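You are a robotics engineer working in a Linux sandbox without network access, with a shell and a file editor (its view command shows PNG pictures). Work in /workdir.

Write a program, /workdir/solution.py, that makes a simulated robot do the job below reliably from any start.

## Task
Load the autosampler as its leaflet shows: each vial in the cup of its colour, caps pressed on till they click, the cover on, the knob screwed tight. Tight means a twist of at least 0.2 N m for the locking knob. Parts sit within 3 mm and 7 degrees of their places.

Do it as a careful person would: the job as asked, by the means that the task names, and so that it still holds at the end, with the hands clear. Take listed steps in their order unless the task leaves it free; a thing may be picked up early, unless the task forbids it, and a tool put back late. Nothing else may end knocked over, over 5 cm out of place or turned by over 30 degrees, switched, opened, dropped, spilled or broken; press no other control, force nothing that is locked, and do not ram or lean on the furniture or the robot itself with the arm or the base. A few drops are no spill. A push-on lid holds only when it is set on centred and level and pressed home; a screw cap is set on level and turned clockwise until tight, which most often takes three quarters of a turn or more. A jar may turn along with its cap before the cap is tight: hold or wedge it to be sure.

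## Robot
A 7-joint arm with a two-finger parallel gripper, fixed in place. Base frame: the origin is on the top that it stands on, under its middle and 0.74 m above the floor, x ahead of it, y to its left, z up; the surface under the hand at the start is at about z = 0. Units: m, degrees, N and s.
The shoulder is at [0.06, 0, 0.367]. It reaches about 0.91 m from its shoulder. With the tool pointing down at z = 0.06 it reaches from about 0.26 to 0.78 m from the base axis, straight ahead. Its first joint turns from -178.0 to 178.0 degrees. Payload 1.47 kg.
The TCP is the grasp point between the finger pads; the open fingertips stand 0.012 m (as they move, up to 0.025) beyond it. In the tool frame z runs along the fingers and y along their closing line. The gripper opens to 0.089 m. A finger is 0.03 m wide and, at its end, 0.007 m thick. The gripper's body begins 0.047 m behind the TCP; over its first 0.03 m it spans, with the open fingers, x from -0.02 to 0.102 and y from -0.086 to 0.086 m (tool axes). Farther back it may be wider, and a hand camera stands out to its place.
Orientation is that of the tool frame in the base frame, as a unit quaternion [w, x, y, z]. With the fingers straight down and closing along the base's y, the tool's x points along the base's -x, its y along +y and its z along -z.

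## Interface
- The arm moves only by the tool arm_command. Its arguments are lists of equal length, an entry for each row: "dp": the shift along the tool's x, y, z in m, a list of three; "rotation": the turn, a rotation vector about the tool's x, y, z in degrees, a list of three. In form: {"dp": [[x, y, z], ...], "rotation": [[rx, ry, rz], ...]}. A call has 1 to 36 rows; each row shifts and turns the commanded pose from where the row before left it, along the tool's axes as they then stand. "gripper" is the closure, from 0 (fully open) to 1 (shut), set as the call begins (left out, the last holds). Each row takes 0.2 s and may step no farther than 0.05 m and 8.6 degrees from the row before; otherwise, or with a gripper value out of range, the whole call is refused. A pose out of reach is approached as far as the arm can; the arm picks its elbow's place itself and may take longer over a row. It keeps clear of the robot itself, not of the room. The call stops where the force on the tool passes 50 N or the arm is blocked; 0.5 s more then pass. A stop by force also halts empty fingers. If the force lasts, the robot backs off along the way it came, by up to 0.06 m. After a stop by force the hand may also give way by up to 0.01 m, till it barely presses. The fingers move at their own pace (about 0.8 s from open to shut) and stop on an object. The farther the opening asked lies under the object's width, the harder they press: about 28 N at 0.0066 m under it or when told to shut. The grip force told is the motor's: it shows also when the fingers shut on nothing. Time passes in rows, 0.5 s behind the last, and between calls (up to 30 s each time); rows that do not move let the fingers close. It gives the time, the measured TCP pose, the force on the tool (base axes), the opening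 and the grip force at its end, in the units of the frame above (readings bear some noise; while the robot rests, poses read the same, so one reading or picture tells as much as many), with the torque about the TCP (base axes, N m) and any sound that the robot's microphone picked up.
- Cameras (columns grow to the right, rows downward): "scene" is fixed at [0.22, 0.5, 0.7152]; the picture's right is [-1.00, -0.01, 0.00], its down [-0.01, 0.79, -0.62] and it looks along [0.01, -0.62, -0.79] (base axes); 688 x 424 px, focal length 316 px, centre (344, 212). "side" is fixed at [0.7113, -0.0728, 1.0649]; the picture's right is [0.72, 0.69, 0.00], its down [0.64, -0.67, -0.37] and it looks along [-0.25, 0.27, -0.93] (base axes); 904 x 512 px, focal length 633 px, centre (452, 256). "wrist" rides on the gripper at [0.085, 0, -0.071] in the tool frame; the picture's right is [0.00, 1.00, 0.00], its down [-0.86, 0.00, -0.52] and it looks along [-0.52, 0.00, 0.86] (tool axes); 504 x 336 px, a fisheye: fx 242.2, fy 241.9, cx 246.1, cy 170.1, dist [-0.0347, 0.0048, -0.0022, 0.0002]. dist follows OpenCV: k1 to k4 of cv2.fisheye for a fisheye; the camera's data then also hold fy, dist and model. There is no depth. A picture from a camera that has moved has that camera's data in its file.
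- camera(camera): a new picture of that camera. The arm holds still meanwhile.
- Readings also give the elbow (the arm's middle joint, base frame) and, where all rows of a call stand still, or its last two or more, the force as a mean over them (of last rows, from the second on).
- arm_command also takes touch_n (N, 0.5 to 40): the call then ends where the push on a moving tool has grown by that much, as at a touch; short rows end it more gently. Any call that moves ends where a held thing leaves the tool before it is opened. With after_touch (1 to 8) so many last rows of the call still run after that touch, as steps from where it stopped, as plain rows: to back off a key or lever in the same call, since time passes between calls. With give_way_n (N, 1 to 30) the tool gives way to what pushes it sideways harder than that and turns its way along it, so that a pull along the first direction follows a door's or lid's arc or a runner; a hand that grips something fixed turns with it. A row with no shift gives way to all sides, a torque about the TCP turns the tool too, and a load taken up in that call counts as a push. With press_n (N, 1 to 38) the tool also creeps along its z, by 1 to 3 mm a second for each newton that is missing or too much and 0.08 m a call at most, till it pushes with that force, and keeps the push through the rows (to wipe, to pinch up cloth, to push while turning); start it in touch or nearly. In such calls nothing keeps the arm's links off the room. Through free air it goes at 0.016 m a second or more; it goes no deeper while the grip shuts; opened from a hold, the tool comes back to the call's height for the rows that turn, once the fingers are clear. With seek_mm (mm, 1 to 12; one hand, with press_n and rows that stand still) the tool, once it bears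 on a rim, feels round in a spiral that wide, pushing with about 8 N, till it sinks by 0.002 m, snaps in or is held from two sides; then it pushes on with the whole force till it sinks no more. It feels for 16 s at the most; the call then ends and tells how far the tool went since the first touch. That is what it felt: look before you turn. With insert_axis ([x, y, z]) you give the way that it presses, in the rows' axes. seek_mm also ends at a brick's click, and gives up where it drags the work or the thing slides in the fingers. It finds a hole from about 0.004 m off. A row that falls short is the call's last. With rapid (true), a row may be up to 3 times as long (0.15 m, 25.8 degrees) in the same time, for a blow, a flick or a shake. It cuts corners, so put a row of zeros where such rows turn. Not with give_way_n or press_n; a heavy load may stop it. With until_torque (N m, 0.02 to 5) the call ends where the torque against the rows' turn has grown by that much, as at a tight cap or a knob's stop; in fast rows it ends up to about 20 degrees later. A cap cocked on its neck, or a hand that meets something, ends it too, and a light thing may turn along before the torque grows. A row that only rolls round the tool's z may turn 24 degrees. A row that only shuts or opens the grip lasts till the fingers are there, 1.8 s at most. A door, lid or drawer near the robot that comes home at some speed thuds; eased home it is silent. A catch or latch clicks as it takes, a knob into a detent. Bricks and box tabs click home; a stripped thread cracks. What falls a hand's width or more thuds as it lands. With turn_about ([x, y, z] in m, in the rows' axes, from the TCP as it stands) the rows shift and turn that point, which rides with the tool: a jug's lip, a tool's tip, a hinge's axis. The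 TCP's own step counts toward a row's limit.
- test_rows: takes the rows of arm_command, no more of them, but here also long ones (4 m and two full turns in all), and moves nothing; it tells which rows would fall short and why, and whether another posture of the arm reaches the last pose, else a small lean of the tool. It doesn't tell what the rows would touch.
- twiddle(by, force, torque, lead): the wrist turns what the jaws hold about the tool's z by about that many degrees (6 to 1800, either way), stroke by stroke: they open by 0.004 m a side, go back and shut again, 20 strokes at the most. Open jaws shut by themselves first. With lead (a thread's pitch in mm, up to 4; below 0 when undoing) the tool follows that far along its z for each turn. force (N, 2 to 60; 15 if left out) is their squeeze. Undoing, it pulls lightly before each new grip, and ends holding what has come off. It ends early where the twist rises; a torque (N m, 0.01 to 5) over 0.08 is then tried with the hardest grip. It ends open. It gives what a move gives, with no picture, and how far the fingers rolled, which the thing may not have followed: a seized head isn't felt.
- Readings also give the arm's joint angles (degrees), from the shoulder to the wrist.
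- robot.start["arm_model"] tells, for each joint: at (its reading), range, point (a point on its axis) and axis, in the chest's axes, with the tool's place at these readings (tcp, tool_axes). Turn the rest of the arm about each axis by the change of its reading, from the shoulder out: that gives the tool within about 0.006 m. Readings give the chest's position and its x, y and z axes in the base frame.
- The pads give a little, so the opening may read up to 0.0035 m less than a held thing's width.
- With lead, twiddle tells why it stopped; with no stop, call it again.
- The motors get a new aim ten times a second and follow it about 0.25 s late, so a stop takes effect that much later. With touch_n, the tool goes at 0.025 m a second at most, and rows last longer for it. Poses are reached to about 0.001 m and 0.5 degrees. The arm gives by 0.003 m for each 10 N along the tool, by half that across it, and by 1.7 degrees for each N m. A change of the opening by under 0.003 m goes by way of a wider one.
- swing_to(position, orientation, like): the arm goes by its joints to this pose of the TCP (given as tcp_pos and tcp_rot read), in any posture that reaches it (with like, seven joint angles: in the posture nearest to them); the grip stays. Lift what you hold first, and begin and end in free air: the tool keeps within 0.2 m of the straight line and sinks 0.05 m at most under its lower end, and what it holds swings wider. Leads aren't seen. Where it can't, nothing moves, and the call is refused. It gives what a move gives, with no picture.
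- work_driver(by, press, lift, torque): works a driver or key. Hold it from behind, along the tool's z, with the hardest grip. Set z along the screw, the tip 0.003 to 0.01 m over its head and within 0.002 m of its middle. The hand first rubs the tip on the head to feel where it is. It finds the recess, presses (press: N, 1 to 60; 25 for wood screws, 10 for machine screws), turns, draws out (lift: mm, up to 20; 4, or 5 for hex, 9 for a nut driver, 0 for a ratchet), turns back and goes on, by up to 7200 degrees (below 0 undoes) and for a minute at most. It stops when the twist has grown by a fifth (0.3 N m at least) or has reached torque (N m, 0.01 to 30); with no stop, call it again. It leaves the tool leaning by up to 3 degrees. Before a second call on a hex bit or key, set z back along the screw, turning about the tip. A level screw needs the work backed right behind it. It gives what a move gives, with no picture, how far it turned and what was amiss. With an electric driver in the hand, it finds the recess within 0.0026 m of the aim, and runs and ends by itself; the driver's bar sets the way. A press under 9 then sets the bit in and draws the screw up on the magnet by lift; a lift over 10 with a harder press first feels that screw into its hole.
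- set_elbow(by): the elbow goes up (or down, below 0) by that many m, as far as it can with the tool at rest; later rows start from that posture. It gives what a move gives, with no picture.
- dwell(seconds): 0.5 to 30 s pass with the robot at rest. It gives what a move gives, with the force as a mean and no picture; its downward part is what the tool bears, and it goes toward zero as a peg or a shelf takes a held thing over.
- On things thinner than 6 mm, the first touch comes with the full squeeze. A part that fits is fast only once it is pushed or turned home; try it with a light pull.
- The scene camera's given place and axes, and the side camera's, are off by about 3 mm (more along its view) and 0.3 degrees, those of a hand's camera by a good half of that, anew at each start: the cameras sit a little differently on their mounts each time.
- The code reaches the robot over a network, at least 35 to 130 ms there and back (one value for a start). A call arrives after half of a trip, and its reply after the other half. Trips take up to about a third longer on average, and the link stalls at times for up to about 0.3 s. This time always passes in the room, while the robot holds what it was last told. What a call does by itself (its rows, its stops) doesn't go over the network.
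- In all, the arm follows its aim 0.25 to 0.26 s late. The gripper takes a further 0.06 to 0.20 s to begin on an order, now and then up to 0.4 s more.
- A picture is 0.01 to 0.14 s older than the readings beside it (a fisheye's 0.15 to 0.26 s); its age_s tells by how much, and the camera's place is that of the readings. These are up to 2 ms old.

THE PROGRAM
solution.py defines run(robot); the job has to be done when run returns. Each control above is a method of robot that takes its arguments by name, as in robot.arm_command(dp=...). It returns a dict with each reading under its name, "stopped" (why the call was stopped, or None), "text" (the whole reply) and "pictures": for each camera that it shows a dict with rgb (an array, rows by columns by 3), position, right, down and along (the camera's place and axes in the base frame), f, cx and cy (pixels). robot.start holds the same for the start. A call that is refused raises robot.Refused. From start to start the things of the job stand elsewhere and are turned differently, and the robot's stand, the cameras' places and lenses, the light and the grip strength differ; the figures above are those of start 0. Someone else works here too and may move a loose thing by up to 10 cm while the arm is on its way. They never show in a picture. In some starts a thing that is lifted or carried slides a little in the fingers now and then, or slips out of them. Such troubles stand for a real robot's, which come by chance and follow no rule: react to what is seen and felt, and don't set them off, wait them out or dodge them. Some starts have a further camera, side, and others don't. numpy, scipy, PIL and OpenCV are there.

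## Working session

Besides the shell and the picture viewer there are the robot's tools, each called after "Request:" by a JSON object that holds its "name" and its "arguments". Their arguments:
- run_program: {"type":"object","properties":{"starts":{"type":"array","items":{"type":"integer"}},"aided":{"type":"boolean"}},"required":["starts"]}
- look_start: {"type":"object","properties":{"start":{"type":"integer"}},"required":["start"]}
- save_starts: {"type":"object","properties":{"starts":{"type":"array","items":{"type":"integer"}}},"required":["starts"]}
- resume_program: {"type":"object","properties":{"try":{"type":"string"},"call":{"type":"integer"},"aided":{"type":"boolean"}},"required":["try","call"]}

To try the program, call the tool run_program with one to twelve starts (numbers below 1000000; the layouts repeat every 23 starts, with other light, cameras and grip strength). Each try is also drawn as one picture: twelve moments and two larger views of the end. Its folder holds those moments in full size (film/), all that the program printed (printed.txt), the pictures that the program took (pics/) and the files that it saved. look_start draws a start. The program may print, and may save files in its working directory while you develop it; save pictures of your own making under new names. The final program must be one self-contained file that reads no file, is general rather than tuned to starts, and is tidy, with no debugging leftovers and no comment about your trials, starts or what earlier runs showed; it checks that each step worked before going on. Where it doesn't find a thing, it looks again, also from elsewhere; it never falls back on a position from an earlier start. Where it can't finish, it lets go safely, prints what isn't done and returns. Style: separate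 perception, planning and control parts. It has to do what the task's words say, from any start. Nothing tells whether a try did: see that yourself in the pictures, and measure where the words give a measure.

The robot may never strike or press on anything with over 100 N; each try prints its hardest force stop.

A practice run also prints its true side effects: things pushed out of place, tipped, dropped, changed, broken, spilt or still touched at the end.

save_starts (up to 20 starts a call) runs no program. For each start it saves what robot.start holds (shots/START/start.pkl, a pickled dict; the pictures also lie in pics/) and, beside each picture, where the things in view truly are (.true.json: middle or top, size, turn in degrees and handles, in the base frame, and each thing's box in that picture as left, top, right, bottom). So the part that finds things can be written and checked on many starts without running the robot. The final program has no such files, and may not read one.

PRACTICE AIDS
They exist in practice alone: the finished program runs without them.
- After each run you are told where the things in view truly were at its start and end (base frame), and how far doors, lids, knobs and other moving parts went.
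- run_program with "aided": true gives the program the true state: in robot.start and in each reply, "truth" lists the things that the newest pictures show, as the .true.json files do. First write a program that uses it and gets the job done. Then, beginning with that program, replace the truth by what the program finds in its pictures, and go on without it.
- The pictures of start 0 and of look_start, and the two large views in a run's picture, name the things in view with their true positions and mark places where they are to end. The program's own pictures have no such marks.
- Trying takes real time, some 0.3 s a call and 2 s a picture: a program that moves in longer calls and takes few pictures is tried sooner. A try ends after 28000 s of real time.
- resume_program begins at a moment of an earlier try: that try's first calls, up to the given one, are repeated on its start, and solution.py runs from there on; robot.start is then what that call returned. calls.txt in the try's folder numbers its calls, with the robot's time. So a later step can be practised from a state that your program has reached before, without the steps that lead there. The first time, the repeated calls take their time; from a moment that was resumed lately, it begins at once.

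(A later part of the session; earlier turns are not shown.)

Request:
{"name": "run_program", "arguments": {"starts": [100,101,102,103,104,105,106,107,108,109,110,111], "aided": true}}

```text
start 100: the program ran to its end; ended at 1132 s after 451 calls; force stops 0; side effects: none; picture: runs/025_start100/film.png
truly, at the start (base frame, m): vial carousel middle [0.746, 0.18, 0.039], turned -135.0 degrees; blank vial middle [0.802, 0.301, 0.032], turned -105.0 degrees; standard vial middle [0.656, 0.248, 0.032], turned 166.0 degrees; autosampler vial middle [0.633, 0.292, 0.032], turned -31.0 degrees; autosampler vial middle [0.615, 0.345, 0.032], turned 108.0 degrees; autosampler vial middle [0.287, 0.148, 0.026], turned 115.0 degrees; autosampler vial middle [0.336, 0.189, 0.026], turned -129.0 degrees; autosampler vial middle [0.555, 0.245, 0.032], turned 139.0 degrees; standard vial middle [0.481, 0.206, 0.032], turned -105.0 degrees; carousel cover middle [0.463, -0.103, 0.015], turned -135.0 degrees; snap cap middle [0.217, 0.136, 0.006], turned -12.0 degrees; snap cap middle [0.476, 0.358, 0.006], turned -110.0 degrees; snap cap middle [0.303, -0.104, 0.012], turned -9.0 degrees; snap cap middle [0.456, 0.167, 0.012], turned 63.0 degrees; snap cap middle [0.388, 0.22, 0.006], turned -87.0 degrees; snap cap middle [0.316, 0.089, 0.006], turned 113.0 degrees
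truly, at the end (base frame, m): vial carousel middle [0.584, 0.053, 0.081], turned -134.0 degrees; blank vial middle [0.54, 0.095, 0.082], turned -125.0 degrees; standard vial middle [0.583, 0.113, 0.082], turned 176.0 degrees; autosampler vial middle [0.543, 0.009, 0.082], turned -51.0 degrees; autosampler vial middle [0.586, -0.006, 0.082], turned 48.0 degrees; autosampler vial middle [0.627, 0.012, 0.082], turned 85.0 degrees; autosampler vial middle [0.644, 0.055, 0.082], turned -174.0 degrees; autosampler vial middle [0.625, 0.097, 0.082], turned 119.0 degrees; standard vial middle [0.523, 0.052, 0.082], turned -131.0 degrees; carousel cover middle [0.584, 0.053, 0.123], turned -135.0 degrees; snap cap middle [0.54, 0.095, 0.106], turned -40.0 degrees; snap cap middle [0.523, 0.052, 0.106], turned -143.0 degrees; snap cap middle [0.627, 0.012, 0.106], turned 4.0 degrees; snap cap middle [0.543, 0.009, 0.106], turned 132.0 degrees; snap cap middle [0.625, 0.097, 0.106], turned -102.0 degrees; snap cap middle [0.586, -0.006, 0.106], turned 83.0 degrees
blue cap at cup 4: it slipped out of the fingers
blue cap at cup 4: the fingers did not close squarely on it
blue cap at cup 4: it is no longer there
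blue cap at cup 5: it slipped out of the fingers
The autosampler is loaded.

start 101: the program ran to its end; ended at 1038 s after 439 calls; force stops 0; side effects: none; picture: runs/025_start101/film.png
truly, at the start (base frame, m): vial carousel middle [0.4, 0.655, 0.039], turned -90.0 degrees; blank vial middle [0.235, 0.482, 0.032], turned 164.0 degrees; standard vial middle [0.277, 0.687, 0.032], turned -90.0 degrees; autosampler vial middle [0.376, 0.77, 0.032], turned 164.0 degrees; autosampler vial middle [0.133, 0.522, 0.026], turned 180.0 degrees; autosampler vial middle [0.109, 0.381, 0.026], turned -114.0 degrees; autosampler vial middle [0.062, 0.629, 0.026], turned -25.0 degrees; autosampler vial middle [0.258, 0.409, 0.032], turned -72.0 degrees; standard vial middle [0.29, 0.612, 0.032], turned -102.0 degrees; carousel cover middle [0.4, 0.255, 0.015], turned -90.0 degrees; snap cap middle [0.408, 0.139, 0.012], turned -88.0 degrees; snap cap middle [0.196, 0.401, 0.012], turned 114.0 degrees; snap cap middle [0.481, 0.039, 0.006], turned 118.0 degrees; snap cap middle [0.108, 0.302, 0.006], turned 144.0 degrees; snap cap middle [0.262, 0.209, 0.012], turned 158.0 degrees; snap cap middle [0.199, 0.169, 0.012], turned 132.0 degrees
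truly, at the end (base frame, m): vial carousel middle [0.375, 0.45, 0.081], turned -89.0 degrees; blank vial middle [0.315, 0.45, 0.082], turned 153.0 degrees; standard vial middle [0.331, 0.492, 0.082], turned -81.0 degrees; autosampler vial middle [0.376, 0.391, 0.082], turned 150.0 degrees; autosampler vial middle [0.418, 0.409, 0.082], turned 114.0 degrees; autosampler vial middle [0.434, 0.452, 0.082], turned -140.0 degrees; autosampler vial middle [0.416, 0.494, 0.082], turned -55.0 degrees; autosampler vial middle [0.373, 0.511, 0.082], turned -2.0 degrees; standard vial middle [0.333, 0.408, 0.082], turned -100.0 degrees; carousel cover middle [0.4, 0.255, 0.015], turned -90.0 degrees; snap cap middle [0.315, 0.45, 0.106], turned -47.0 degrees; snap cap middle [0.333, 0.408, 0.106], turned 171.0 degrees; snap cap middle [0.416, 0.494, 0.106], turned 149.0 degrees; snap cap middle [0.08, 0.101, 0.006], turned 141.0 degrees; snap cap middle [0.418, 0.409, 0.106], turned 159.0 degrees; snap cap middle [0.434, 0.452, 0.106], turned 180.0 degrees
teal vial at cup 7: the fingers did not close squarely on it
teal vial at cup 7: the fingers did not close squarely on it
blue cap at cup 5: it slipped out of the fingers
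blue cap at cup 5: it slipped out of the fingers
blue cap at cup 7: the fingers cannot get at it
blue cap at cup 7: the fingers cannot get at it
blue cap at cup 7: the fingers cannot get at it
blue cap at cup 7: the fingers cannot get at it
blue cap at cup 7: the fingers cannot get at it
blue cap at cup 7: the fingers cannot get at it
blue cap at cup 7: the fingers cannot get at it
blue cap at cup 7: the fingers cannot get at it
blue cap at cup 7: the fingers cannot get at it
blue cap at cup 7: the fingers cannot get at it
Stopped, as it keeps going wrong. Not done: blue cap at cup 7, red cap at cup 8, cover, orange knob

start 102: the program ran to its end; ended at 1388 s after 620 calls; force stops 0; side effects: as knob on the floor; picture: runs/025_start102/film.png
truly, at the start (base frame, m): vial carousel middle [0.245, 0.4, 0.039], turned 0.0 degrees; blank vial middle [0.129, 0.374, 0.032], turned 114.0 degrees; standard vial middle [0.367, 0.214, 0.032], turned 91.0 degrees; autosampler vial middle [0.32, 0.286, 0.032], turned -125.0 degrees; autosampler vial middle [0.47, 0.264, 0.032], turned -1.0 degrees; autosampler vial middle [0.282, 0.215, 0.032], turned -114.0 degrees; autosampler vial middle [0.428, 0.231, 0.032], turned -46.0 degrees; autosampler vial middle [0.338, 0.098, 0.026], turned -30.0 degrees; standard vial middle [0.214, 0.195, 0.032], turned -143.0 degrees; carousel cover middle [0.645, 0.4, 0.015], turned 0.0 degrees; snap cap middle [0.64, 0.291, 0.012], turned 150.0 degrees; snap cap middle [0.597, 0.066, 0.006], turned -3.0 degrees; snap cap middle [0.492, 0.222, 0.012], turned 24.0 degrees; snap cap middle [0.611, 0.148, 0.006], turned 179.0 degrees; snap cap middle [0.755, 0.263, 0.012], turned -96.0 degrees; snap cap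 middle [0.437, 0.131, 0.006], turned 114.0 degrees
truly, at the end (base frame, m): vial carousel middle [0.45, 0.375, 0.081], turned 1.0 degrees; blank vial middle [0.451, 0.315, 0.082], turned 69.0 degrees; standard vial middle [0.493, 0.334, 0.082], turned 66.0 degrees; autosampler vial middle [0.51, 0.376, 0.082], turned -132.0 degrees; autosampler vial middle [0.491, 0.419, 0.082], turned 128.0 degrees; autosampler vial middle [0.448, 0.435, 0.082], turned -106.0 degrees; autosampler vial middle [0.406, 0.417, 0.082], turned -67.0 degrees; autosampler vial middle [0.39, 0.373, 0.082], turned -7.0 degrees; standard vial middle [0.408, 0.331, 0.082], turned -172.0 degrees; carousel cover middle [0.451, 0.375, 0.123], turned 0.0 degrees; snap cap middle [0.451, 0.315, 0.106], turned 136.0 degrees; snap cap middle [0.408, 0.331, 0.106], turned 66.0 degrees; snap cap middle [0.51, 0.376, 0.106], turned 32.0 degrees; snap cap middle [0.39, 0.373, 0.106], turned 68.0 degrees; snap cap middle [0.406, 0.417, 0.106], turned -127.0 degrees; snap cap middle [0.448, 0.435, 0.106], turned 146.0 degrees
white cap at cup 1: it has slid in the fingers
white cap at cup 1: it has slid in the fingers
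blue cap at cup 6: the fingers did not close squarely on it
blue cap at cup 6: it is no longer there
blue cap at cup 6: it slipped out of the fingers
blue cap at cup 6: it slipped out of the fingers
blue cap at cup 7: it is no longer there
blue cap at cup 7: it is no longer there
orange knob: it slipped out of the fingers
Stopped, as it is nowhere to be seen. Not done: orange knob

start 103: the program ran to its end; ended at 1075 s after 475 calls; force stops 0; side effects: none; picture: runs/025_start103/film.png
truly, at the start (base frame, m): vial carousel middle [0.746, 0.18, 0.039], turned -135.0 degrees; blank vial middle [0.513, 0.211, 0.032], turned 68.0 degrees; standard vial middle [0.594, 0.266, 0.032], turned -29.0 degrees; autosampler vial middle [0.635, 0.246, 0.032], turned 102.0 degrees; autosampler vial middle [0.538, 0.379, 0.026], turned -46.0 degrees; autosampler vial middle [0.558, 0.436, 0.026], turned 71.0 degrees; autosampler vial middle [0.455, 0.329, 0.026], turned 179.0 degrees; autosampler vial middle [0.547, 0.23, 0.032], turned -134.0 degrees; standard vial middle [0.443, 0.248, 0.026], turned 169.0 degrees; carousel cover middle [0.463, -0.103, 0.015], turned -135.0 degrees; snap cap middle [0.494, 0.151, 0.012], turned 119.0 degrees; snap cap middle [0.385, 0.111, 0.012], turned -39.0 degrees; snap cap middle [0.433, 0.076, 0.012], turned 120.0 degrees; snap cap middle [0.337, 0.147, 0.006], turned 104.0 degrees; snap cap middle [0.535, 0.177, 0.012], turned -133.0 degrees; snap cap middle [0.233, -0.228, 0.006], turned 180.0 degrees
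truly, at the end (base frame, m): vial carousel middle [0.583, 0.053, 0.081], turned -135.0 degrees; blank vial middle [0.54, 0.095, 0.082], turned 54.0 degrees; standard vial middle [0.523, 0.052, 0.082], turned -52.0 degrees; autosampler vial middle [0.541, 0.01, 0.082], turned 90.0 degrees; autosampler vial middle [0.584, -0.008, 0.082], turned -115.0 degrees; autosampler vial middle [0.625, 0.01, 0.082], turned 37.0 degrees; autosampler vial middle [0.643, 0.053, 0.082], turned 158.0 degrees; autosampler vial middle [0.626, 0.095, 0.082], turned -148.0 degrees; standard vial middle [0.432, 0.247, 0.026], turned -149.0 degrees; carousel cover middle [0.463, -0.103, 0.015], turned -135.0 degrees; snap cap middle [0.54, 0.095, 0.106], turned 45.0 degrees; snap cap middle [0.523, 0.052, 0.106], turned -9.0 degrees; snap cap middle [0.541, 0.01, 0.106], turned 178.0 degrees; snap cap middle [0.643, 0.053, 0.106], turned 107.0 degrees; snap cap middle [0.584, -0.008, 0.106], turned -129.0 degrees; snap cap middle [0.626, 0.095, 0.106], turned -155.0 degrees
blue cap at cup 3: it has slid in the fingers
blue cap at cup 4: it has slid in the fingers
blue cap at cup 7: it slipped out of the fingers
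red cap at cup 8: it slipped out of the fingers
red cap at cup 8: it does not go on
red cap at cup 8: the arm does not get there
red cap at cup 8: it is no longer there
red cap at cup 8: it is no longer there
red cap at cup 8: it is no longer there
red cap at cup 8: it is no longer there
red cap at cup 8: the fingers did not close squarely on it
red cap at cup 8: it is no longer there
red cap at cup 8: it is no longer there
Stopped, as it keeps going wrong. Not done: red cap at cup 8, cover, orange knob

start 104: the program ran to its end; ended at 669 s after 328 calls; force stops 0; side effects: none; picture: runs/025_start104/film.png
truly, at the start (base frame, m): vial carousel middle [0.693, 0.136, 0.039], turned 49.0 degrees; blank vial middle [0.457, 0.092, 0.032], turned 47.0 degrees; standard vial middle [0.382, 0.287, 0.026], turned -69.0 degrees; autosampler vial middle [0.313, 0.191, 0.026], turned -20.0 degrees; autosampler vial middle [0.55, 0.116, 0.032], turned -20.0 degrees; autosampler vial middle [0.438, 0.13, 0.032], turned -22.0 degrees; autosampler vial middle [0.576, 0.245, 0.032], turned -58.0 degrees; autosampler vial middle [0.371, 0.2, 0.026], turned -64.0 degrees; standard vial middle [0.554, 0.394, 0.026], turned -21.0 degrees; carousel cover middle [0.392, -0.173, 0.015], turned -135.0 degrees; snap cap middle [0.321, -0.287, 0.012], turned -10.0 degrees; snap cap middle [0.388, 0.093, 0.012], turned 115.0 degrees; snap cap middle [0.363, 0.055, 0.012], turned -68.0 degrees; snap cap middle [0.267, -0.018, 0.012], turned 148.0 degrees; snap cap middle [0.325, -0.379, 0.006], turned 28.0 degrees; snap cap middle [0.273, 0.133, 0.006], turned -117.0 degrees
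truly, at the end (base frame, m): vial carousel middle [0.513, -0.018, 0.081], turned -135.0 degrees; blank vial middle [0.471, 0.025, 0.082], turned 78.0 degrees; standard vial middle [0.453, -0.018, 0.082], turned -122.0 degrees; autosampler vial middle [0.472, -0.06, 0.082], turned -57.0 degrees; autosampler vial middle [0.513, -0.078, 0.082], turned -64.0 degrees; autosampler vial middle [0.556, -0.06, 0.082], turned -53.0 degrees; autosampler vial middle [0.573, -0.017, 0.082], turned -88.0 degrees; autosampler vial middle [0.556, 0.025, 0.082], turned -87.0 degrees; standard vial middle [0.512, 0.042, 0.082], turned -28.0 degrees; carousel cover middle [0.392, -0.173, 0.015], turned -135.0 degrees; snap cap middle [0.471, 0.025, 0.106], turned 126.0 degrees; snap cap middle [0.374, 0.064, 0.012], turned -77.0 degrees; snap cap middle [0.364, 0.034, 0.012], turned -64.0 degrees; snap cap middle [0.267, -0.018, 0.012], turned 148.0 degrees; snap cap middle [0.325, -0.379, 0.006], turned 28.0 degrees; snap cap middle [0.273, 0.133, 0.006], turned -117.0 degrees
red cap at cup 2: it slipped out of the fingers
red cap at cup 2: it slipped out of the fingers
blue cap at cup 3: it is no longer there
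blue cap at cup 3: the fingers did not close squarely on it
blue cap at cup 3: the fingers did not close squarely on it
blue cap at cup 3: the fingers did not close squarely on it
blue cap at cup 3: the fingers did not close squarely on it
blue cap at cup 3: the fingers did not close squarely on it
blue cap at cup 3: the fingers did not close squarely on it
blue cap at cup 3: the fingers did not close squarely on it
blue cap at cup 3: the fingers did not close squarely on it
blue cap at cup 3: the fingers did not close squarely on it
Stopped, as it keeps going wrong. Not done: blue cap at cup 3, blue cap at cup 4, blue cap at cup 5, blue cap at cup 6, blue cap at cup 7, red cap at cup 8, cover, orange knob

start 105: the program ran to its end; ended at 1022 s after 419 calls; force stops 0; side effects: none; picture: runs/025_start105/film.png
truly, at the start (base frame, m): vial carousel middle [0.746, 0.251, 0.039], turned -135.0 degrees; blank vial middle [0.42, 0.47, 0.026], turned -169.0 degrees; standard vial middle [0.494, 0.25, 0.032], turned 130.0 degrees; autosampler vial middle [0.783, 0.37, 0.032], turned 178.0 degrees; autosampler vial middle [0.448, 0.199, 0.032], turned 6.0 degrees; autosampler vial middle [0.379, 0.158, 0.032], turned -137.0 degrees; autosampler vial middle [0.438, 0.365, 0.026], turned 10.0 degrees; autosampler vial middle [0.732, 0.389, 0.032], turned 138.0 degrees; standard vial middle [0.536, 0.464, 0.026], turned -73.0 degrees; carousel cover middle [0.463, -0.032, 0.015], turned -135.0 degrees; snap cap middle [0.263, 0.038, 0.012], turned -120.0 degrees; snap cap middle [0.556, 0.27, 0.012], turned -18.0 degrees; snap cap middle [0.514, 0.292, 0.012], turned 83.0 degrees; snap cap middle [0.279, -0.154, 0.006], turned 81.0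 degrees; snap cap middle [0.183, 0.218, 0.006], turned 132.0 degrees; snap cap middle [0.255, 0.236, 0.006], turned -99.0 degrees
truly, at the end (base frame, m): vial carousel middle [0.584, 0.124, 0.081], turned -135.0 degrees; blank vial middle [0.541, 0.166, 0.082], turned 146.0 degrees; standard vial middle [0.524, 0.125, 0.082], turned 123.0 degrees; autosampler vial middle [0.541, 0.082, 0.082], turned 169.0 degrees; autosampler vial middle [0.584, 0.064, 0.082], turned -54.0 degrees; autosampler vial middle [0.626, 0.082, 0.082], turned -161.0 degrees; autosampler vial middle [0.644, 0.124, 0.082], turned -13.0 degrees; autosampler vial middle [0.627, 0.166, 0.082], turned 131.0 degrees; standard vial middle [0.583, 0.184, 0.082], turned -65.0 degrees; carousel cover middle [0.584, 0.124, 0.123], turned -135.0 degrees; snap cap middle [0.541, 0.166, 0.106], turned -98.0 degrees; snap cap middle [0.524, 0.125, 0.106], turned 35.0 degrees; snap cap middle [0.541, 0.082, 0.106], turned 113.0 degrees; snap cap middle [0.644, 0.124, 0.106], turned 141.0 degrees; snap cap middle [0.627, 0.166, 0.106], turned 145.0 degrees; snap cap middle [0.626, 0.082, 0.106], turned -144.0 degrees
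orange vial at cup 6: it slipped out of the fingers
blue cap at cup 6: the fingers did not close squarely on it
blue cap at cup 6: it is no longer there
The autosampler is loaded.

start 106: the program ran to its end; ended at 482 s after 204 calls; force stops 0; side effects: none; picture: runs/025_start106/film.png
truly, at the start (base frame, m): vial carousel middle [0.264, 0.349, 0.039], turned -84.0 degrees; blank vial middle [0.134, 0.329, 0.032], turned -114.0 degrees; standard vial middle [0.357, 0.152, 0.032], turned 136.0 degrees; autosampler vial middle [0.266, 0.011, 0.026], turned 43.0 degrees; autosampler vial middle [0.449, 0.111, 0.026], turned 84.0 degrees; autosampler vial middle [0.361, 0.018, 0.026], turned -17.0 degrees; autosampler vial middle [0.461, 0.067, 0.026], turned 127.0 degrees; autosampler vial middle [0.596, 0.09, 0.026], turned -73.0 degrees; standard vial middle [0.493, 0.142, 0.032], turned -70.0 degrees; carousel cover middle [0.645, 0.35, 0.015], turned 0.0 degrees; snap cap middle [0.661, 0.21, 0.012], turned 36.0 degrees; snap cap middle [0.783, 0.386, 0.012], turned -76.0 degrees; snap cap middle [0.536, 0.182, 0.012], turned 40.0 degrees; snap cap middle [0.586, 0.157, 0.012], turned 69.0 degrees; snap cap middle [0.417, 0.17, 0.012], turned -180.0 degrees; snap cap middle [0.783, 0.196, 0.012], turned -139.0 degrees
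truly, at the end (base frame, m): vial carousel middle [0.45, 0.325, 0.081], turned 0.0 degrees; blank vial middle [0.451, 0.266, 0.082], turned -152.0 degrees; standard vial middle [0.357, 0.152, 0.032], turned 136.0 degrees; autosampler vial middle [0.511, 0.326, 0.082], turned 82.0 degrees; autosampler vial middle [0.493, 0.368, 0.082], turned 62.0 degrees; autosampler vial middle [0.45, 0.386, 0.082], turned 37.0 degrees; autosampler vial middle [0.408, 0.367, 0.082], turned 127.0 degrees; autosampler vial middle [0.665, 0.114, 0.011], turned -89.0 degrees; standard vial middle [0.494, 0.283, 0.082], turned -69.0 degrees; carousel cover middle [0.645, 0.35, 0.015], turned 0.0 degrees; snap cap middle [0.661, 0.21, 0.012], turned 36.0 degrees; snap cap middle [0.783, 0.386, 0.012], turned -76.0 degrees; snap cap middle [0.536, 0.182, 0.012], turned 40.0 degrees; snap cap middle [0.586, 0.157, 0.012], turned 69.0 degrees; snap cap middle [0.417, 0.17, 0.012], turned -180.0 degrees; snap cap middle [0.783, 0.196, 0.012], turned -139.0 degrees
teal vial at cup 7: it slipped out of the fingers
teal vial at cup 7: the fingers cannot get at it
teal vial at cup 7: the fingers cannot get at it
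teal vial at cup 7: the fingers cannot get at it
teal vial at cup 7: the fingers cannot get at it
teal vial at cup 7: the fingers cannot get at it
teal vial at cup 7: the fingers cannot get at it
teal vial at cup 7: the fingers cannot get at it
teal vial at cup 7: the fingers cannot get at it
teal vial at cup 7: the fingers cannot get at it
Stopped, as it keeps going wrong. Not done: teal vial at cup 7, brown vial at cup 8, white cap at cup 1, red cap at cup 2, blue cap at cup 3, blue cap at cup 4, blue cap at cup 5, blue cap at cup 6, blue cap at cup 7, red cap at cup 8, cover, orange knob

start 107: the program ran to its end; ended at 469 s after 198 calls; force stops 0; side effects: none; picture: runs/025_start107/film.png
truly, at the start (base frame, m): vial carousel middle [0.705, -0.25, 0.039], turned 180.0 degrees; blank vial middle [0.577, -0.113, 0.032], turned -167.0 degrees; standard vial middle [0.609, -0.052, 0.032], turned 176.0 degrees; autosampler vial middle [0.517, -0.093, 0.032], turned 141.0 degrees; autosampler vial middle [0.6, 0.018, 0.026], turned 125.0 degrees; autosampler vial middle [0.429, -0.082, 0.032], turned -34.0 degrees; autosampler vial middle [0.779, -0.066, 0.032], turned 89.0 degrees; autosampler vial middle [0.719, 0.011, 0.026], turned -132.0 degrees; standard vial middle [0.812, -0.222, 0.032], turned 17.0 degrees; carousel cover middle [0.305, -0.25, 0.015], turned 180.0 degrees; snap cap middle [0.368, 0.086, 0.006], turned -75.0 degrees; snap cap middle [0.107, -0.157, 0.006], turned 79.0 degrees; snap cap middle [0.679, -0.065, 0.012], turned -60.0 degrees; snap cap middle [0.264, -0.136, 0.012], turned -105.0 degrees; snap cap middle [0.308, 0.031, 0.006], turned 153.0 degrees; snap cap middle [0.05, -0.187, 0.006],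 turned 20.0 degrees
truly, at the end (base frame, m): vial carousel middle [0.5, -0.225, 0.081], turned -179.0 degrees; blank vial middle [0.5, -0.166, 0.082], turned -118.0 degrees; standard vial middle [0.457, -0.183, 0.082], turned 162.0 degrees; autosampler vial middle [0.441, -0.226, 0.082], turned 89.0 degrees; autosampler vial middle [0.459, -0.268, 0.082], turned 110.0 degrees; autosampler vial middle [0.501, -0.286, 0.082], turned -55.0 degrees; autosampler vial middle [0.543, -0.267, 0.082], turned 67.0 degrees; autosampler vial middle [0.787, -0.004, 0.011], turned -108.0 degrees; standard vial middle [0.812, -0.222, 0.032], turned 17.0 degrees; carousel cover middle [0.305, -0.25, 0.015], turned -180.0 degrees; snap cap middle [0.368, 0.086, 0.006], turned -75.0 degrees; snap cap middle [0.107, -0.157, 0.006], turned 79.0 degrees; snap cap middle [0.679, -0.065, 0.012], turned -59.0 degrees; snap cap middle [0.264, -0.136, 0.012], turned -105.0 degrees; snap cap middle [0.308, 0.031, 0.006], turned 153.0 degrees; snap cap middle [0.05, -0.187, 0.006], turned 20.0 degrees
teal vial at cup 7: it slipped out of the fingers
teal vial at cup 7: the fingers cannot get at it
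teal vial at cup 7: the fingers cannot get at it
teal vial at cup 7: the fingers cannot get at it
teal vial at cup 7: the fingers cannot get at it
teal vial at cup 7: the fingers cannot get at it
teal vial at cup 7: the fingers cannot get at it
teal vial at cup 7: the fingers cannot get at it
teal vial at cup 7: the fingers cannot get at it
teal vial at cup 7: the fingers cannot get at it
Stopped, as it keeps going wrong. Not done: teal vial at cup 7, brown vial at cup 8, white cap at cup 1, red cap at cup 2, blue cap at cup 3, blue cap at cup 4, blue cap at cup 5, blue cap at cup 6, blue cap at cup 7, red cap at cup 8, cover, orange knob

start 108: the program ran to its end; ended at 924 s after 412 calls; force stops 0; side effects: none; picture: runs/025_start108/film.png
truly, at the start (base frame, m): vial carousel middle [0.735, 0.242, 0.039], turned -132.0 degrees; blank vial middle [0.446, 0.192, 0.032], turned 62.0 degrees; standard vial middle [0.459, 0.356, 0.026], turned 111.0 degrees; autosampler vial middle [0.659, 0.329, 0.032], turned 79.0 degrees; autosampler vial middle [0.388, 0.306, 0.026], turned 177.0 degrees; autosampler vial middle [0.509, 0.448, 0.026], turned -141.0 degrees; autosampler vial middle [0.635, 0.298, 0.032], turned 141.0 degrees; autosampler vial middle [0.466, 0.41, 0.026], turned -43.0 degrees; standard vial middle [0.622, 0.505, 0.026], turned 41.0 degrees; carousel cover middle [0.463, -0.032, 0.015], turned -135.0 degrees; snap cap middle [0.311, -0.171, 0.006], turned -11.0 degrees; snap cap middle [0.531, 0.291, 0.012], turned 54.0 degrees; snap cap middle [0.413, 0.266, 0.006], turned 44.0 degrees; snap cap middle [0.302, 0.088, 0.012], turned 7.0 degrees; snap cap middle [0.269, -0.031, 0.012], turned 41.0 degrees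; snap cap middle [0.496, 0.22, 0.012], turned 150.0 degrees
truly, at the end (base frame, m): vial carousel middle [0.584, 0.124, 0.081], turned -133.0 degrees; blank vial middle [0.539, 0.165, 0.082], turned 39.0 degrees; standard vial middle [0.523, 0.122, 0.082], turned 81.0 degrees; autosampler vial middle [0.543, 0.08, 0.082], turned 61.0 degrees; autosampler vial middle [0.585, 0.064, 0.082], turned 171.0 degrees; autosampler vial middle [0.627, 0.083, 0.082], turned -175.0 degrees; autosampler vial middle [0.644, 0.126, 0.082], turned 128.0 degrees; autosampler vial middle [0.625, 0.167, 0.082], turned -71.0 degrees; standard vial middle [0.582, 0.184, 0.082], turned 59.0 degrees; carousel cover middle [0.463, -0.032, 0.015], turned -135.0 degrees; snap cap middle [0.539, 0.165, 0.106], turned 41.0 degrees; snap cap middle [0.523, 0.122, 0.106], turned 55.0 degrees; snap cap middle [0.15, 0.173, 0.012], turned -151.0 degrees; snap cap middle [0.476, -0.132, 0.018], turned -19.0 degrees; snap cap middle [0.627, 0.083, 0.106], turned 34.0 degrees; snap cap middle [0.543, 0.08, 0.106], turned 67.0 degrees
blue cap at cup 3: it has slid in the fingers
blue cap at cup 4: it slipped out of the fingers
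blue cap at cup 4: it slipped out of the fingers
blue cap at cup 4: it slipped out of the fingers
blue cap at cup 4: the fingers did not close squarely on it
blue cap at cup 6: it is no longer there
blue cap at cup 6: the fingers cannot get at it
blue cap at cup 6: the fingers cannot get at it
blue cap at cup 6: the fingers cannot get at it
blue cap at cup 6: the fingers cannot get at it
blue cap at cup 6: the fingers cannot get at it
blue cap at cup 6: the fingers cannot get at it
blue cap at cup 6: the fingers cannot get at it
blue cap at cup 6: the fingers cannot get at it
blue cap at cup 6: the fingers cannot get at it
Stopped, as it keeps going wrong. Not done: blue cap at cup 6, blue cap at cup 7, red cap at cup 8, cover, orange knob

start 109: the program ran to its end; ended at 1203 s after 613 calls; force stops 0; side effects: none; picture: runs/025_start109/film.png
truly, at the start (base frame, m): vial carousel middle [0.746, 0.18, 0.039], turned -135.0 degrees; blank vial middle [0.803, 0.281, 0.032], turned 170.0 degrees; standard vial middle [0.609, 0.199, 0.032], turned 118.0 degrees; autosampler vial middle [0.615, 0.296, 0.032], turned 176.0 degrees; autosampler vial middle [0.45, 0.119, 0.032], turned -41.0 degrees; autosampler vial middle [0.344, 0.175, 0.026], turned 142.0 degrees; autosampler vial middle [0.41, 0.246, 0.026], turned -92.0 degrees; autosampler vial middle [0.76, 0.314, 0.032], turned 69.0 degrees; standard vial middle [0.57, 0.396, 0.026], turned -20.0 degrees; carousel cover middle [0.463, -0.103, 0.015], turned -135.0 degrees; snap cap middle [0.274, -0.171, 0.006], turned -173.0 degrees; snap cap middle [0.378, -0.179, 0.012], turned -61.0 degrees; snap cap middle [0.212, -0.156, 0.006], turned 77.0 degrees; snap cap middle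 [0.342, 0.035, 0.012], turned 0.0 degrees; snap cap middle [0.381, 0.163, 0.006], turned 141.0 degrees; snap cap middle [0.489, 0.217, 0.012], turned -178.0 degrees
truly, at the end (base frame, m): vial carousel middle [0.584, 0.053, 0.081], turned -135.0 degrees; blank vial middle [0.542, 0.095, 0.082], turned 149.0 degrees; standard vial middle [0.524, 0.053, 0.082], turned 109.0 degrees; autosampler vial middle [0.541, 0.011, 0.082], turned 153.0 degrees; autosampler vial middle [0.583, -0.007, 0.082], turned -94.0 degrees; autosampler vial middle [0.626, 0.011, 0.082], turned 109.0 degrees; autosampler vial middle [0.644, 0.053, 0.082], turned -112.0 degrees; autosampler vial middle [0.626, 0.095, 0.082], turned 48.0 degrees; standard vial middle [0.584, 0.113, 0.082], turned -1.0 degrees; carousel cover middle [0.584, 0.053, 0.123], turned -135.0 degrees; snap cap middle [0.542, 0.095, 0.106], turned 165.0 degrees; snap cap middle [0.584, 0.113, 0.106], turned -10.0 degrees; snap cap middle [0.626, 0.095, 0.106], turned 131.0 degrees; snap cap middle [0.644, 0.053, 0.106], turned -131.0 degrees; snap cap middle [0.583, -0.007, 0.106], turned -172.0 degrees; snap cap middle [0.626, 0.011, 0.106], turned -132.0 degrees
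red cap at cup 2: it has slid in the fingers
blue cap at cup 5: it slipped out of the fingers
blue cap at cup 5: it slipped out of the fingers
blue cap at cup 6: it has slid in the fingers
red cap at cup 8: it has slid in the fingers
orange knob: it slipped out of the fingers
orange knob: it does not stay in one place
orange knob: the fingers did not close squarely on it
orange knob: the fingers did not close squarely on it
orange knob: the fingers did not close squarely on it
orange knob: it does not stay in one place
orange knob: the fingers did not close squarely on it
orange knob: the fingers did not close squarely on it
orange knob: it does not stay in one place
orange knob: the fingers did not close squarely on it
Stopped, as it keeps going wrong. Not done: orange knob

start 110: the program ran to its end; ended at 1218 s after 489 calls; force stops 0; side effects: none; picture: runs/025_start110/film.png
truly, at the start (base frame, m): vial carousel middle [0.746, 0.18, 0.039], turned -135.0 degrees; blank vial middle [0.56, 0.194, 0.032], turned 120.0 degrees; standard vial middle [0.682, 0.369, 0.032], turned -116.0 degrees; autosampler vial middle [0.451, 0.352, 0.026], turned -90.0 degrees; autosampler vial middle [0.59, 0.3, 0.032], turned -73.0 degrees; autosampler vial middle [0.496, 0.218, 0.032], turned 67.0 degrees; autosampler vial middle [0.79, 0.312, 0.032], turned 24.0 degrees; autosampler vial middle [0.56, 0.395, 0.026], turned -87.0 degrees; standard vial middle [0.529, 0.167, 0.032], turned 14.0 degrees; carousel cover middle [0.463, -0.103, 0.015], turned -135.0 degrees; snap cap middle [0.463, 0.172, 0.012], turned 173.0 degrees; snap cap middle [0.419, 0.14, 0.012], turned 17.0 degrees; snap cap middle [0.418, 0.255, 0.006], turned 11.0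 degrees; snap cap middle [0.205, -0.121, 0.006], turned 170.0 degrees; snap cap middle [0.46, 0.101, 0.012], turned -9.0 degrees; snap cap middle [0.375, 0.071, 0.012], turned 72.0 degrees
truly, at the end (base frame, m): vial carousel middle [0.583, 0.053, 0.081], turned -134.0 degrees; blank vial middle [0.54, 0.094, 0.082], turned 99.0 degrees; standard vial middle [0.582, 0.113, 0.082], turned 110.0 degrees; autosampler vial middle [0.542, 0.01, 0.082], turned -123.0 degrees; autosampler vial middle [0.585, -0.007, 0.082], turned -131.0 degrees; autosampler vial middle [0.627, 0.012, 0.082], turned 37.0 degrees; autosampler vial middle [0.643, 0.054, 0.082], turned -13.0 degrees; autosampler vial middle [0.626, 0.096, 0.082], turned -115.0 degrees; standard vial middle [0.523, 0.051, 0.082], turned -9.0 degrees; carousel cover middle [0.584, 0.052, 0.123], turned -135.0 degrees; snap cap middle [0.54, 0.094, 0.106], turned -158.0 degrees; snap cap middle [0.523, 0.051, 0.106], turned 93.0 degrees; snap cap middle [0.643, 0.054, 0.106], turned 5.0 degrees; snap cap middle [0.626, 0.096, 0.106], turned -147.0 degrees; snap cap middle [0.585, -0.007, 0.106], turned -139.0 degrees; snap cap middle [0.627, 0.012, 0.106], turned 58.0 degrees
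brown vial at cup 8: it slipped out of the fingers
white cap at cup 1: the fingers did not close squarely on it
white cap at cup 1: it is no longer there
blue cap at cup 3: it has slid in the fingers
blue cap at cup 6: it has slid in the fingers
blue cap at cup 6: it has slid in the fingers
blue cap at cup 6: it has slid in the fingers
The autosampler is loaded.

start 111: the program ran to its end; ended at 1343 s after 549 calls; force stops 0; side effects: none; picture: runs/025_start111/film.png
truly, at the start (base frame, m): vial carousel middle [0.675, 0.109, 0.039], turned -135.0 degrees; blank vial middle [0.509, 0.322, 0.026], turned 48.0 degrees; standard vial middle [0.64, 0.23, 0.032], turned 31.0 degrees; autosampler vial middle [0.372, 0.254, 0.026], turned 117.0 degrees; autosampler vial middle [0.431, 0.128, 0.032], turned 74.0 degrees; autosampler vial middle [0.419, 0.209, 0.026], turned 138.0 degrees; autosampler vial middle [0.607, 0.293, 0.032], turned -16.0 degrees; autosampler vial middle [0.467, 0.105, 0.032], turned -46.0 degrees; standard vial middle [0.498, 0.188, 0.032], turned 54.0 degrees; carousel cover middle [0.392, -0.173, 0.015], turned -135.0 degrees; snap cap middle [0.309, -0.104, 0.012], turned -9.0 degrees; snap cap middle [0.385, 0.098, 0.012], turned 54.0 degrees; snap cap middle [0.348, 0.174, 0.006], turned -107.0 degrees; snap cap middle [0.098, -0.187, 0.006], turned 1.0 degrees; snap cap middle [0.344, 0.001, 0.012], turned -50.0 degrees; snap cap middle [0.376, 0.037, 0.012], turned -67.0 degrees
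truly, at the end (base frame, m): vial carousel middle [0.513, -0.018, 0.081], turned -134.0 degrees; blank vial middle [0.47, 0.024, 0.082], turned 19.0 degrees; standard vial middle [0.513, 0.042, 0.082], turned 62.0 degrees; autosampler vial middle [0.471, -0.06, 0.082], turned 88.0 degrees; autosampler vial middle [0.513, -0.078, 0.082], turned 38.0 degrees; autosampler vial middle [0.556, -0.059, 0.082], turned 97.0 degrees; autosampler vial middle [0.573, -0.017, 0.082], turned -53.0 degrees; autosampler vial middle [0.554, 0.025, 0.082], turned -91.0 degrees; standard vial middle [0.453, -0.018, 0.082], turned 23.0 degrees; carousel cover middle [0.513, -0.018, 0.123], turned -135.0 degrees; snap cap middle [0.47, 0.024, 0.106], turned 14.0 degrees; snap cap middle [0.453, -0.018, 0.106], turned -82.0 degrees; snap cap middle [0.554, 0.025, 0.106], turned 171.0 degrees; snap cap middle [0.556, -0.059, 0.106], turned 69.0 degrees; snap cap middle [0.513, -0.078, 0.106], turned -84.0 degrees; snap cap middle [0.471, -0.06, 0.106], turned -111.0 degrees
white cap at cup 1: it has slid in the fingers
blue cap at cup 4: it has slid in the fingers
blue cap at cup 5: it slipped out of the fingers
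blue cap at cup 5: it slipped out of the fingers
blue cap at cup 6: it slipped out of the fingers
blue cap at cup 7: it has slid in the fingers
blue cap at cup 7: it has slid in the fingers
blue cap at cup 7: it has slid in the fingers
The autosampler is loaded.
```

```bash
cd /workdir; for d in runs/025_*; do echo "== $d"; grep -E "INJECT DROP|TROUBLE|RETRY|^near|all over" $d/log.txt | cut -c1-200 | uniq -c | head -24; done
```

```text
== runs/025_start100
      1 INJECT DROP blue cap [430. 194. 192.]
      1 TROUBLE it slipped out of the fingers
      1 near []
      1 TROUBLE the fingers did not close squarely on it
      1 TROUBLE it is no longer there
      1 near [('blue cap', 0.89, 0.0, array([0.3136, 0.1541, 0.006 ]))]
      1 INJECT DROP blue cap [ 303. -104.  132.]
      1 TROUBLE it slipped out of the fingers
      1 near [('blue cap', 0.82, 0.0, array([ 0.2333, -0.0416,  0.012 ]))]
      1 all over [('blue cap', 0.86, 0.0)] []
== runs/025_start101
      2 TROUBLE the fingers did not close squarely on it
      1 INJECT DROP blue cap [121. 318. 243.]
      1 TROUBLE it slipped out of the fingers
      1 near []
      1 INJECT DROP blue cap [134. 351.  80.]
      1 TROUBLE it slipped out of the fingers
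      1 near [('blue cap', 0.84, 0.0, array([0.0968, 0.2298, 0.006 ]))]
      1 all over [('blue cap', 0.65, 0.0)] []
      1 TROUBLE the fingers cannot get at it
      1 near [('blue cap', 0.69, 0.0, array([0.0798, 0.1006, 0.006 ]))]
      1 TROUBLE the fingers cannot get at it
      1 near [('blue cap', 0.69, 0.0, array([0.0795, 0.1005, 0.006 ]))]
      1 TROUBLE the fingers cannot get at it
      1 near [('blue cap', 0.59, 0.0, array([0.0796, 0.1007, 0.006 ]))]
      1 TROUBLE the fingers cannot get at it
      1 near [('blue cap', 0.69, 0.0, array([0.0792, 0.1002, 0.006 ]))]
      1 TROUBLE the fingers cannot get at it
      1 near [('blue cap', 0.68, 0.0, array([0.0798, 0.1009, 0.006 ]))]
      1 TROUBLE the fingers cannot get at it
      1 near [('blue cap', 0.66, 0.0, array([0.08  , 0.1008, 0.006 ]))]
      1 TROUBLE the fingers cannot get at it
      1 near [('blue cap', 0.7, 0.0, array([0.0798, 0.1006, 0.006 ]))]
      1 TROUBLE the fingers cannot get at it
      1 near [('blue cap', 0.71, 0.0, array([0.0798, 0.1007, 0.006 ]))]
== runs/025_start102
      2 TROUBLE it has slid in the fingers
      1 TROUBLE the fingers did not close squarely on it
      1 TROUBLE it is no longer there
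      1 near [('blue cap', 0.89, 0.0, array([0.5617, 0.1297, 0.006 ]))]
      1 INJECT DROP blue cap [558. 148. 157.]
      1 TROUBLE it slipped out of the fingers
      1 near [('blue cap', 0.81, 0.0, array([0.5526, 0.1443, 0.006 ]))]
      1 INJECT DROP blue cap [590. 214.  86.]
      1 TROUBLE it slipped out of the fingers
      1 near [('blue cap', 0.8, 0.0, array([0.6482, 0.2312, 0.012 ]))]
      1 TROUBLE it is no longer there
      1 near [('blue cap', 0.78, 0.0, array([0.6452, 0.1114, 0.006 ]))]
      1 TROUBLE it is no longer there
      1 near [('blue cap', 0.77, 0.0, array([0.6507, 0.1204, 0.006 ]))]
      1 INJECT DROP orange knob [699.  96. 151.]
      1 TROUBLE it slipped out of the fingers
      1 near []
      3 all over [] [('knob', 'orange')]
== runs/025_start103
      1 TROUBLE it has slid in the fingers
      1 RETRY []
      1 TROUBLE it has slid in the fingers
      1 INJECT DROP blue cap [ 232. -228.  127.]
      1 TROUBLE it slipped out of the fingers
      1 near [('blue cap', 0.91, 0.0, array([ 0.2145, -0.2034,  0.006 ]))]
      1 INJECT DROP red cap [371. 181. 126.]
      1 TROUBLE it slipped out of the fingers
      1 near [('red cap', 0.91, 0.0, array([0.363 , 0.1784, 0.006 ]))]
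      3 RETRY []
      1 TROUBLE it does not go on
      1 TROUBLE the arm does not get there
      1 TROUBLE it is no longer there
      1 near [('red cap', 0.35, 90.0, array([0.4289, 0.246 , 0.0118]))]
      1 TROUBLE it is no longer there
      1 near [('red cap', 0.39, 90.0, array([0.4293, 0.246 , 0.0118]))]
      1 TROUBLE it is no longer there
      1 near [('red cap', 0.41, 0.0, array([0.429 , 0.2131, 0.006 ]))]
      1 TROUBLE it is no longer there
      1 near [('red cap', 0.4, 90.0, array([0.4274, 0.2293, 0.0118]))]
      1 TROUBLE the fingers did not close squarely on it
      1 TROUBLE it is no longer there
      1 near [('red cap', 0.36, 0.0, array([0.4288, 0.2183, 0.006 ]))]
      1 TROUBLE it is no longer there
== runs/025_start104
      1 INJECT DROP red cap [388.  93.  98.]
      1 TROUBLE it slipped out of the fingers
      1 near []
      1 INJECT DROP red cap [ 160. -218.   92.]
      1 TROUBLE it slipped out of the fingers
      1 near [('red cap', 0.88, 0.0, array([ 0.1487, -0.1824,  0.006 ]))]
      1 TROUBLE it is no longer there
      1 near [('blue cap', 0.65, 0.0, array([0.3579, 0.0441, 0.012 ]))]
      9 TROUBLE the fingers did not close squarely on it
== runs/025_start105
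      1 INJECT DROP orange vial [437. 365. 134.]
      1 TROUBLE it slipped out of the fingers
      1 near [('orange vial', 0.5, 90.0, array([0.4289, 0.3568, 0.0111]))]
      1 TROUBLE the fingers did not close squarely on it
      1 TROUBLE it is no longer there
      1 near [('blue cap', 0.81, 0.0, array([0.1502, 0.1619, 0.006 ]))]
== runs/025_start106
      1 INJECT DROP teal vial [592.  96. 188.]
      1 TROUBLE it slipped out of the fingers
      1 near [('teal vial', 0.49, 90.0, array([0.6637, 0.1137, 0.0111]))]
      1 TROUBLE the fingers cannot get at it
      1 near [('teal vial', 0.52, 90.0, array([0.6641, 0.1136, 0.0111]))]
      1 TROUBLE the fingers cannot get at it
      1 near [('teal vial', 0.52, 90.0, array([0.664 , 0.1137, 0.0111]))]
      1 TROUBLE the fingers cannot get at it
      1 near [('teal vial', 0.52, 90.0, array([0.664 , 0.1135, 0.0111]))]
      1 TROUBLE the fingers cannot get at it
      1 near [('teal vial', 0.52, 90.0, array([0.6641, 0.1138, 0.0111]))]
      1 TROUBLE the fingers cannot get at it
      1 near [('teal vial', 0.52, 90.0, array([0.6641, 0.1138, 0.0111]))]
      1 TROUBLE the fingers cannot get at it
      1 near [('teal vial', 0.5, 90.0, array([0.6642, 0.1137, 0.0111]))]
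      1 TROUBLE the fingers cannot get at it
      1 near [('teal vial', 0.51, 90.0, array([0.6642, 0.1137, 0.0111]))]
      1 TROUBLE the fingers cannot get at it
      1 near [('teal vial', 0.51, 90.0, array([0.6641, 0.1138, 0.0111]))]
      1 TROUBLE the fingers cannot get at it
== runs/025_start107
      1 INJECT DROP teal vial [720.  10. 133.]
      1 TROUBLE it slipped out of the fingers
      1 near [('teal vial', 0.56, 90.0, array([ 0.7876, -0.0047,  0.0111]))]
      1 TROUBLE the fingers cannot get at it
      1 near [('teal vial', 0.54, 90.0, array([ 0.7877, -0.0047,  0.0111]))]
      1 TROUBLE the fingers cannot get at it
      1 near [('teal vial', 0.52, 90.0, array([ 0.7878, -0.0049,  0.0111]))]
      1 TROUBLE the fingers cannot get at it
      1 near [('teal vial', 0.51, 90.0, array([ 0.7878, -0.0047,  0.0111]))]
      1 TROUBLE the fingers cannot get at it
      1 near [('teal vial', 0.54, 90.0, array([ 0.7877, -0.0046,  0.0111]))]
      1 TROUBLE the fingers cannot get at it
      1 near [('teal vial', 0.52, 90.0, array([ 0.7878, -0.0045,  0.0111]))]
      1 TROUBLE the fingers cannot get at it
      1 near [('teal vial', 0.52, 90.0, array([ 0.7878, -0.0047,  0.0111]))]
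      1 TROUBLE the fingers cannot get at it
      1 near [('teal vial', 0.55, 90.0, array([ 0.788 , -0.0047,  0.0111]))]
      1 TROUBLE the fingers cannot get at it
      1 near [('teal vial', 0.53, 90.0, array([ 0.7878, -0.0047,  0.0111]))]
      1 TROUBLE the fingers cannot get at it
== runs/025_start108
      1 TROUBLE it has slid in the fingers
      1 INJECT DROP blue cap [413. 266. 110.]
      1 TROUBLE it slipped out of the fingers
      1 near [('blue cap', 0.47, 0.0, array([0.4236, 0.2447, 0.012 ]))]
      1 INJECT DROP blue cap [423. 243.  84.]
      1 TROUBLE it slipped out of the fingers
      1 near []
      1 TROUBLE it slipped out of the fingers
      1 near []
      1 TROUBLE the fingers did not close squarely on it
      1 TROUBLE it is no longer there
      1 near [('blue cap', 0.65, 90.0, array([ 0.4752, -0.1312,  0.0178]))]
      1 TROUBLE the fingers cannot get at it
      1 near [('blue cap', 0.68, 90.0, array([ 0.4754, -0.1315,  0.0178]))]
      1 TROUBLE the fingers cannot get at it
      1 near [('blue cap', 0.66, 90.0, array([ 0.4754, -0.1316,  0.0178]))]
      1 TROUBLE the fingers cannot get at it
      1 near [('blue cap', 0.69, 90.0, array([ 0.4754, -0.1315,  0.0178]))]
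      1 TROUBLE the fingers cannot get at it
      1 near [('blue cap', 0.66, 90.0, array([ 0.4756, -0.1314,  0.0178]))]
      1 TROUBLE the fingers cannot get at it
      1 near [('blue cap', 0.66, 90.0, array([ 0.4755, -0.1317,  0.0178]))]
      1 TROUBLE the fingers cannot get at it
      1 near [('blue cap', 0.66, 90.0, array([ 0.4753, -0.1316,  0.0178]))]
== runs/025_start109
      1 RETRY []
      1 TROUBLE it has slid in the fingers
      1 INJECT DROP blue cap [373.  34. 177.]
      1 TROUBLE it slipped out of the fingers
      1 near [('blue cap', 0.9, 0.0, array([0.3123, 0.0238, 0.012 ]))]
      1 INJECT DROP blue cap [442. 250.  79.]
      1 TROUBLE it slipped out of the fingers
      1 near [('blue cap', 0.9, 0.0, array([0.4628, 0.2612, 0.006 ]))]
      1 RETRY []
      1 TROUBLE it has slid in the fingers
      1 RETRY []
      1 TROUBLE it has slid in the fingers
      1 INJECT DROP orange knob [372. 181. 111.]
      1 TROUBLE it slipped out of the fingers
      1 near [('orange knob', 0.65, 0.0, array([0.3481, 0.2133, 0.01  ]))]
      1 TROUBLE it does not stay in one place
      3 TROUBLE the fingers did not close squarely on it
      1 TROUBLE it does not stay in one place
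      2 TROUBLE the fingers did not close squarely on it
      1 TROUBLE it does not stay in one place
      1 TROUBLE the fingers did not close squarely on it
== runs/025_start110
      1 INJECT DROP brown vial [547. 293. 163.]
      1 TROUBLE it slipped out of the fingers
      1 near [('brown vial', 0.51, 90.0, array([0.5798, 0.2714, 0.0171]))]
      1 TROUBLE the fingers did not close squarely on it
      1 TROUBLE it is no longer there
      1 near [('white cap', 0.93, 0.0, array([0.5363, 0.1798, 0.012 ]))]
      1 RETRY []
      1 TROUBLE it has slid in the fingers
      1 RETRY []
      3 TROUBLE it has slid in the fingers
== runs/025_start111
      2 TROUBLE it has slid in the fingers
      1 INJECT DROP blue cap [349. 175. 125.]
      1 TROUBLE it slipped out of the fingers
      1 near [('blue cap', 0.65, 0.0, array([0.3064, 0.1371, 0.006 ]))]
      1 INJECT DROP blue cap [ 198. -249.  192.]
      1 TROUBLE it slipped out of the fingers
      1 near [('blue cap', 0.7, 0.0, array([ 0.171 , -0.2055,  0.006 ]))]
      1 TROUBLE it slipped out of the fingers
      1 near [('blue cap', 0.88, 0.0, array([0.5683, 0.1479, 0.012 ]))]
      3 TROUBLE it has slid in the fingers
```

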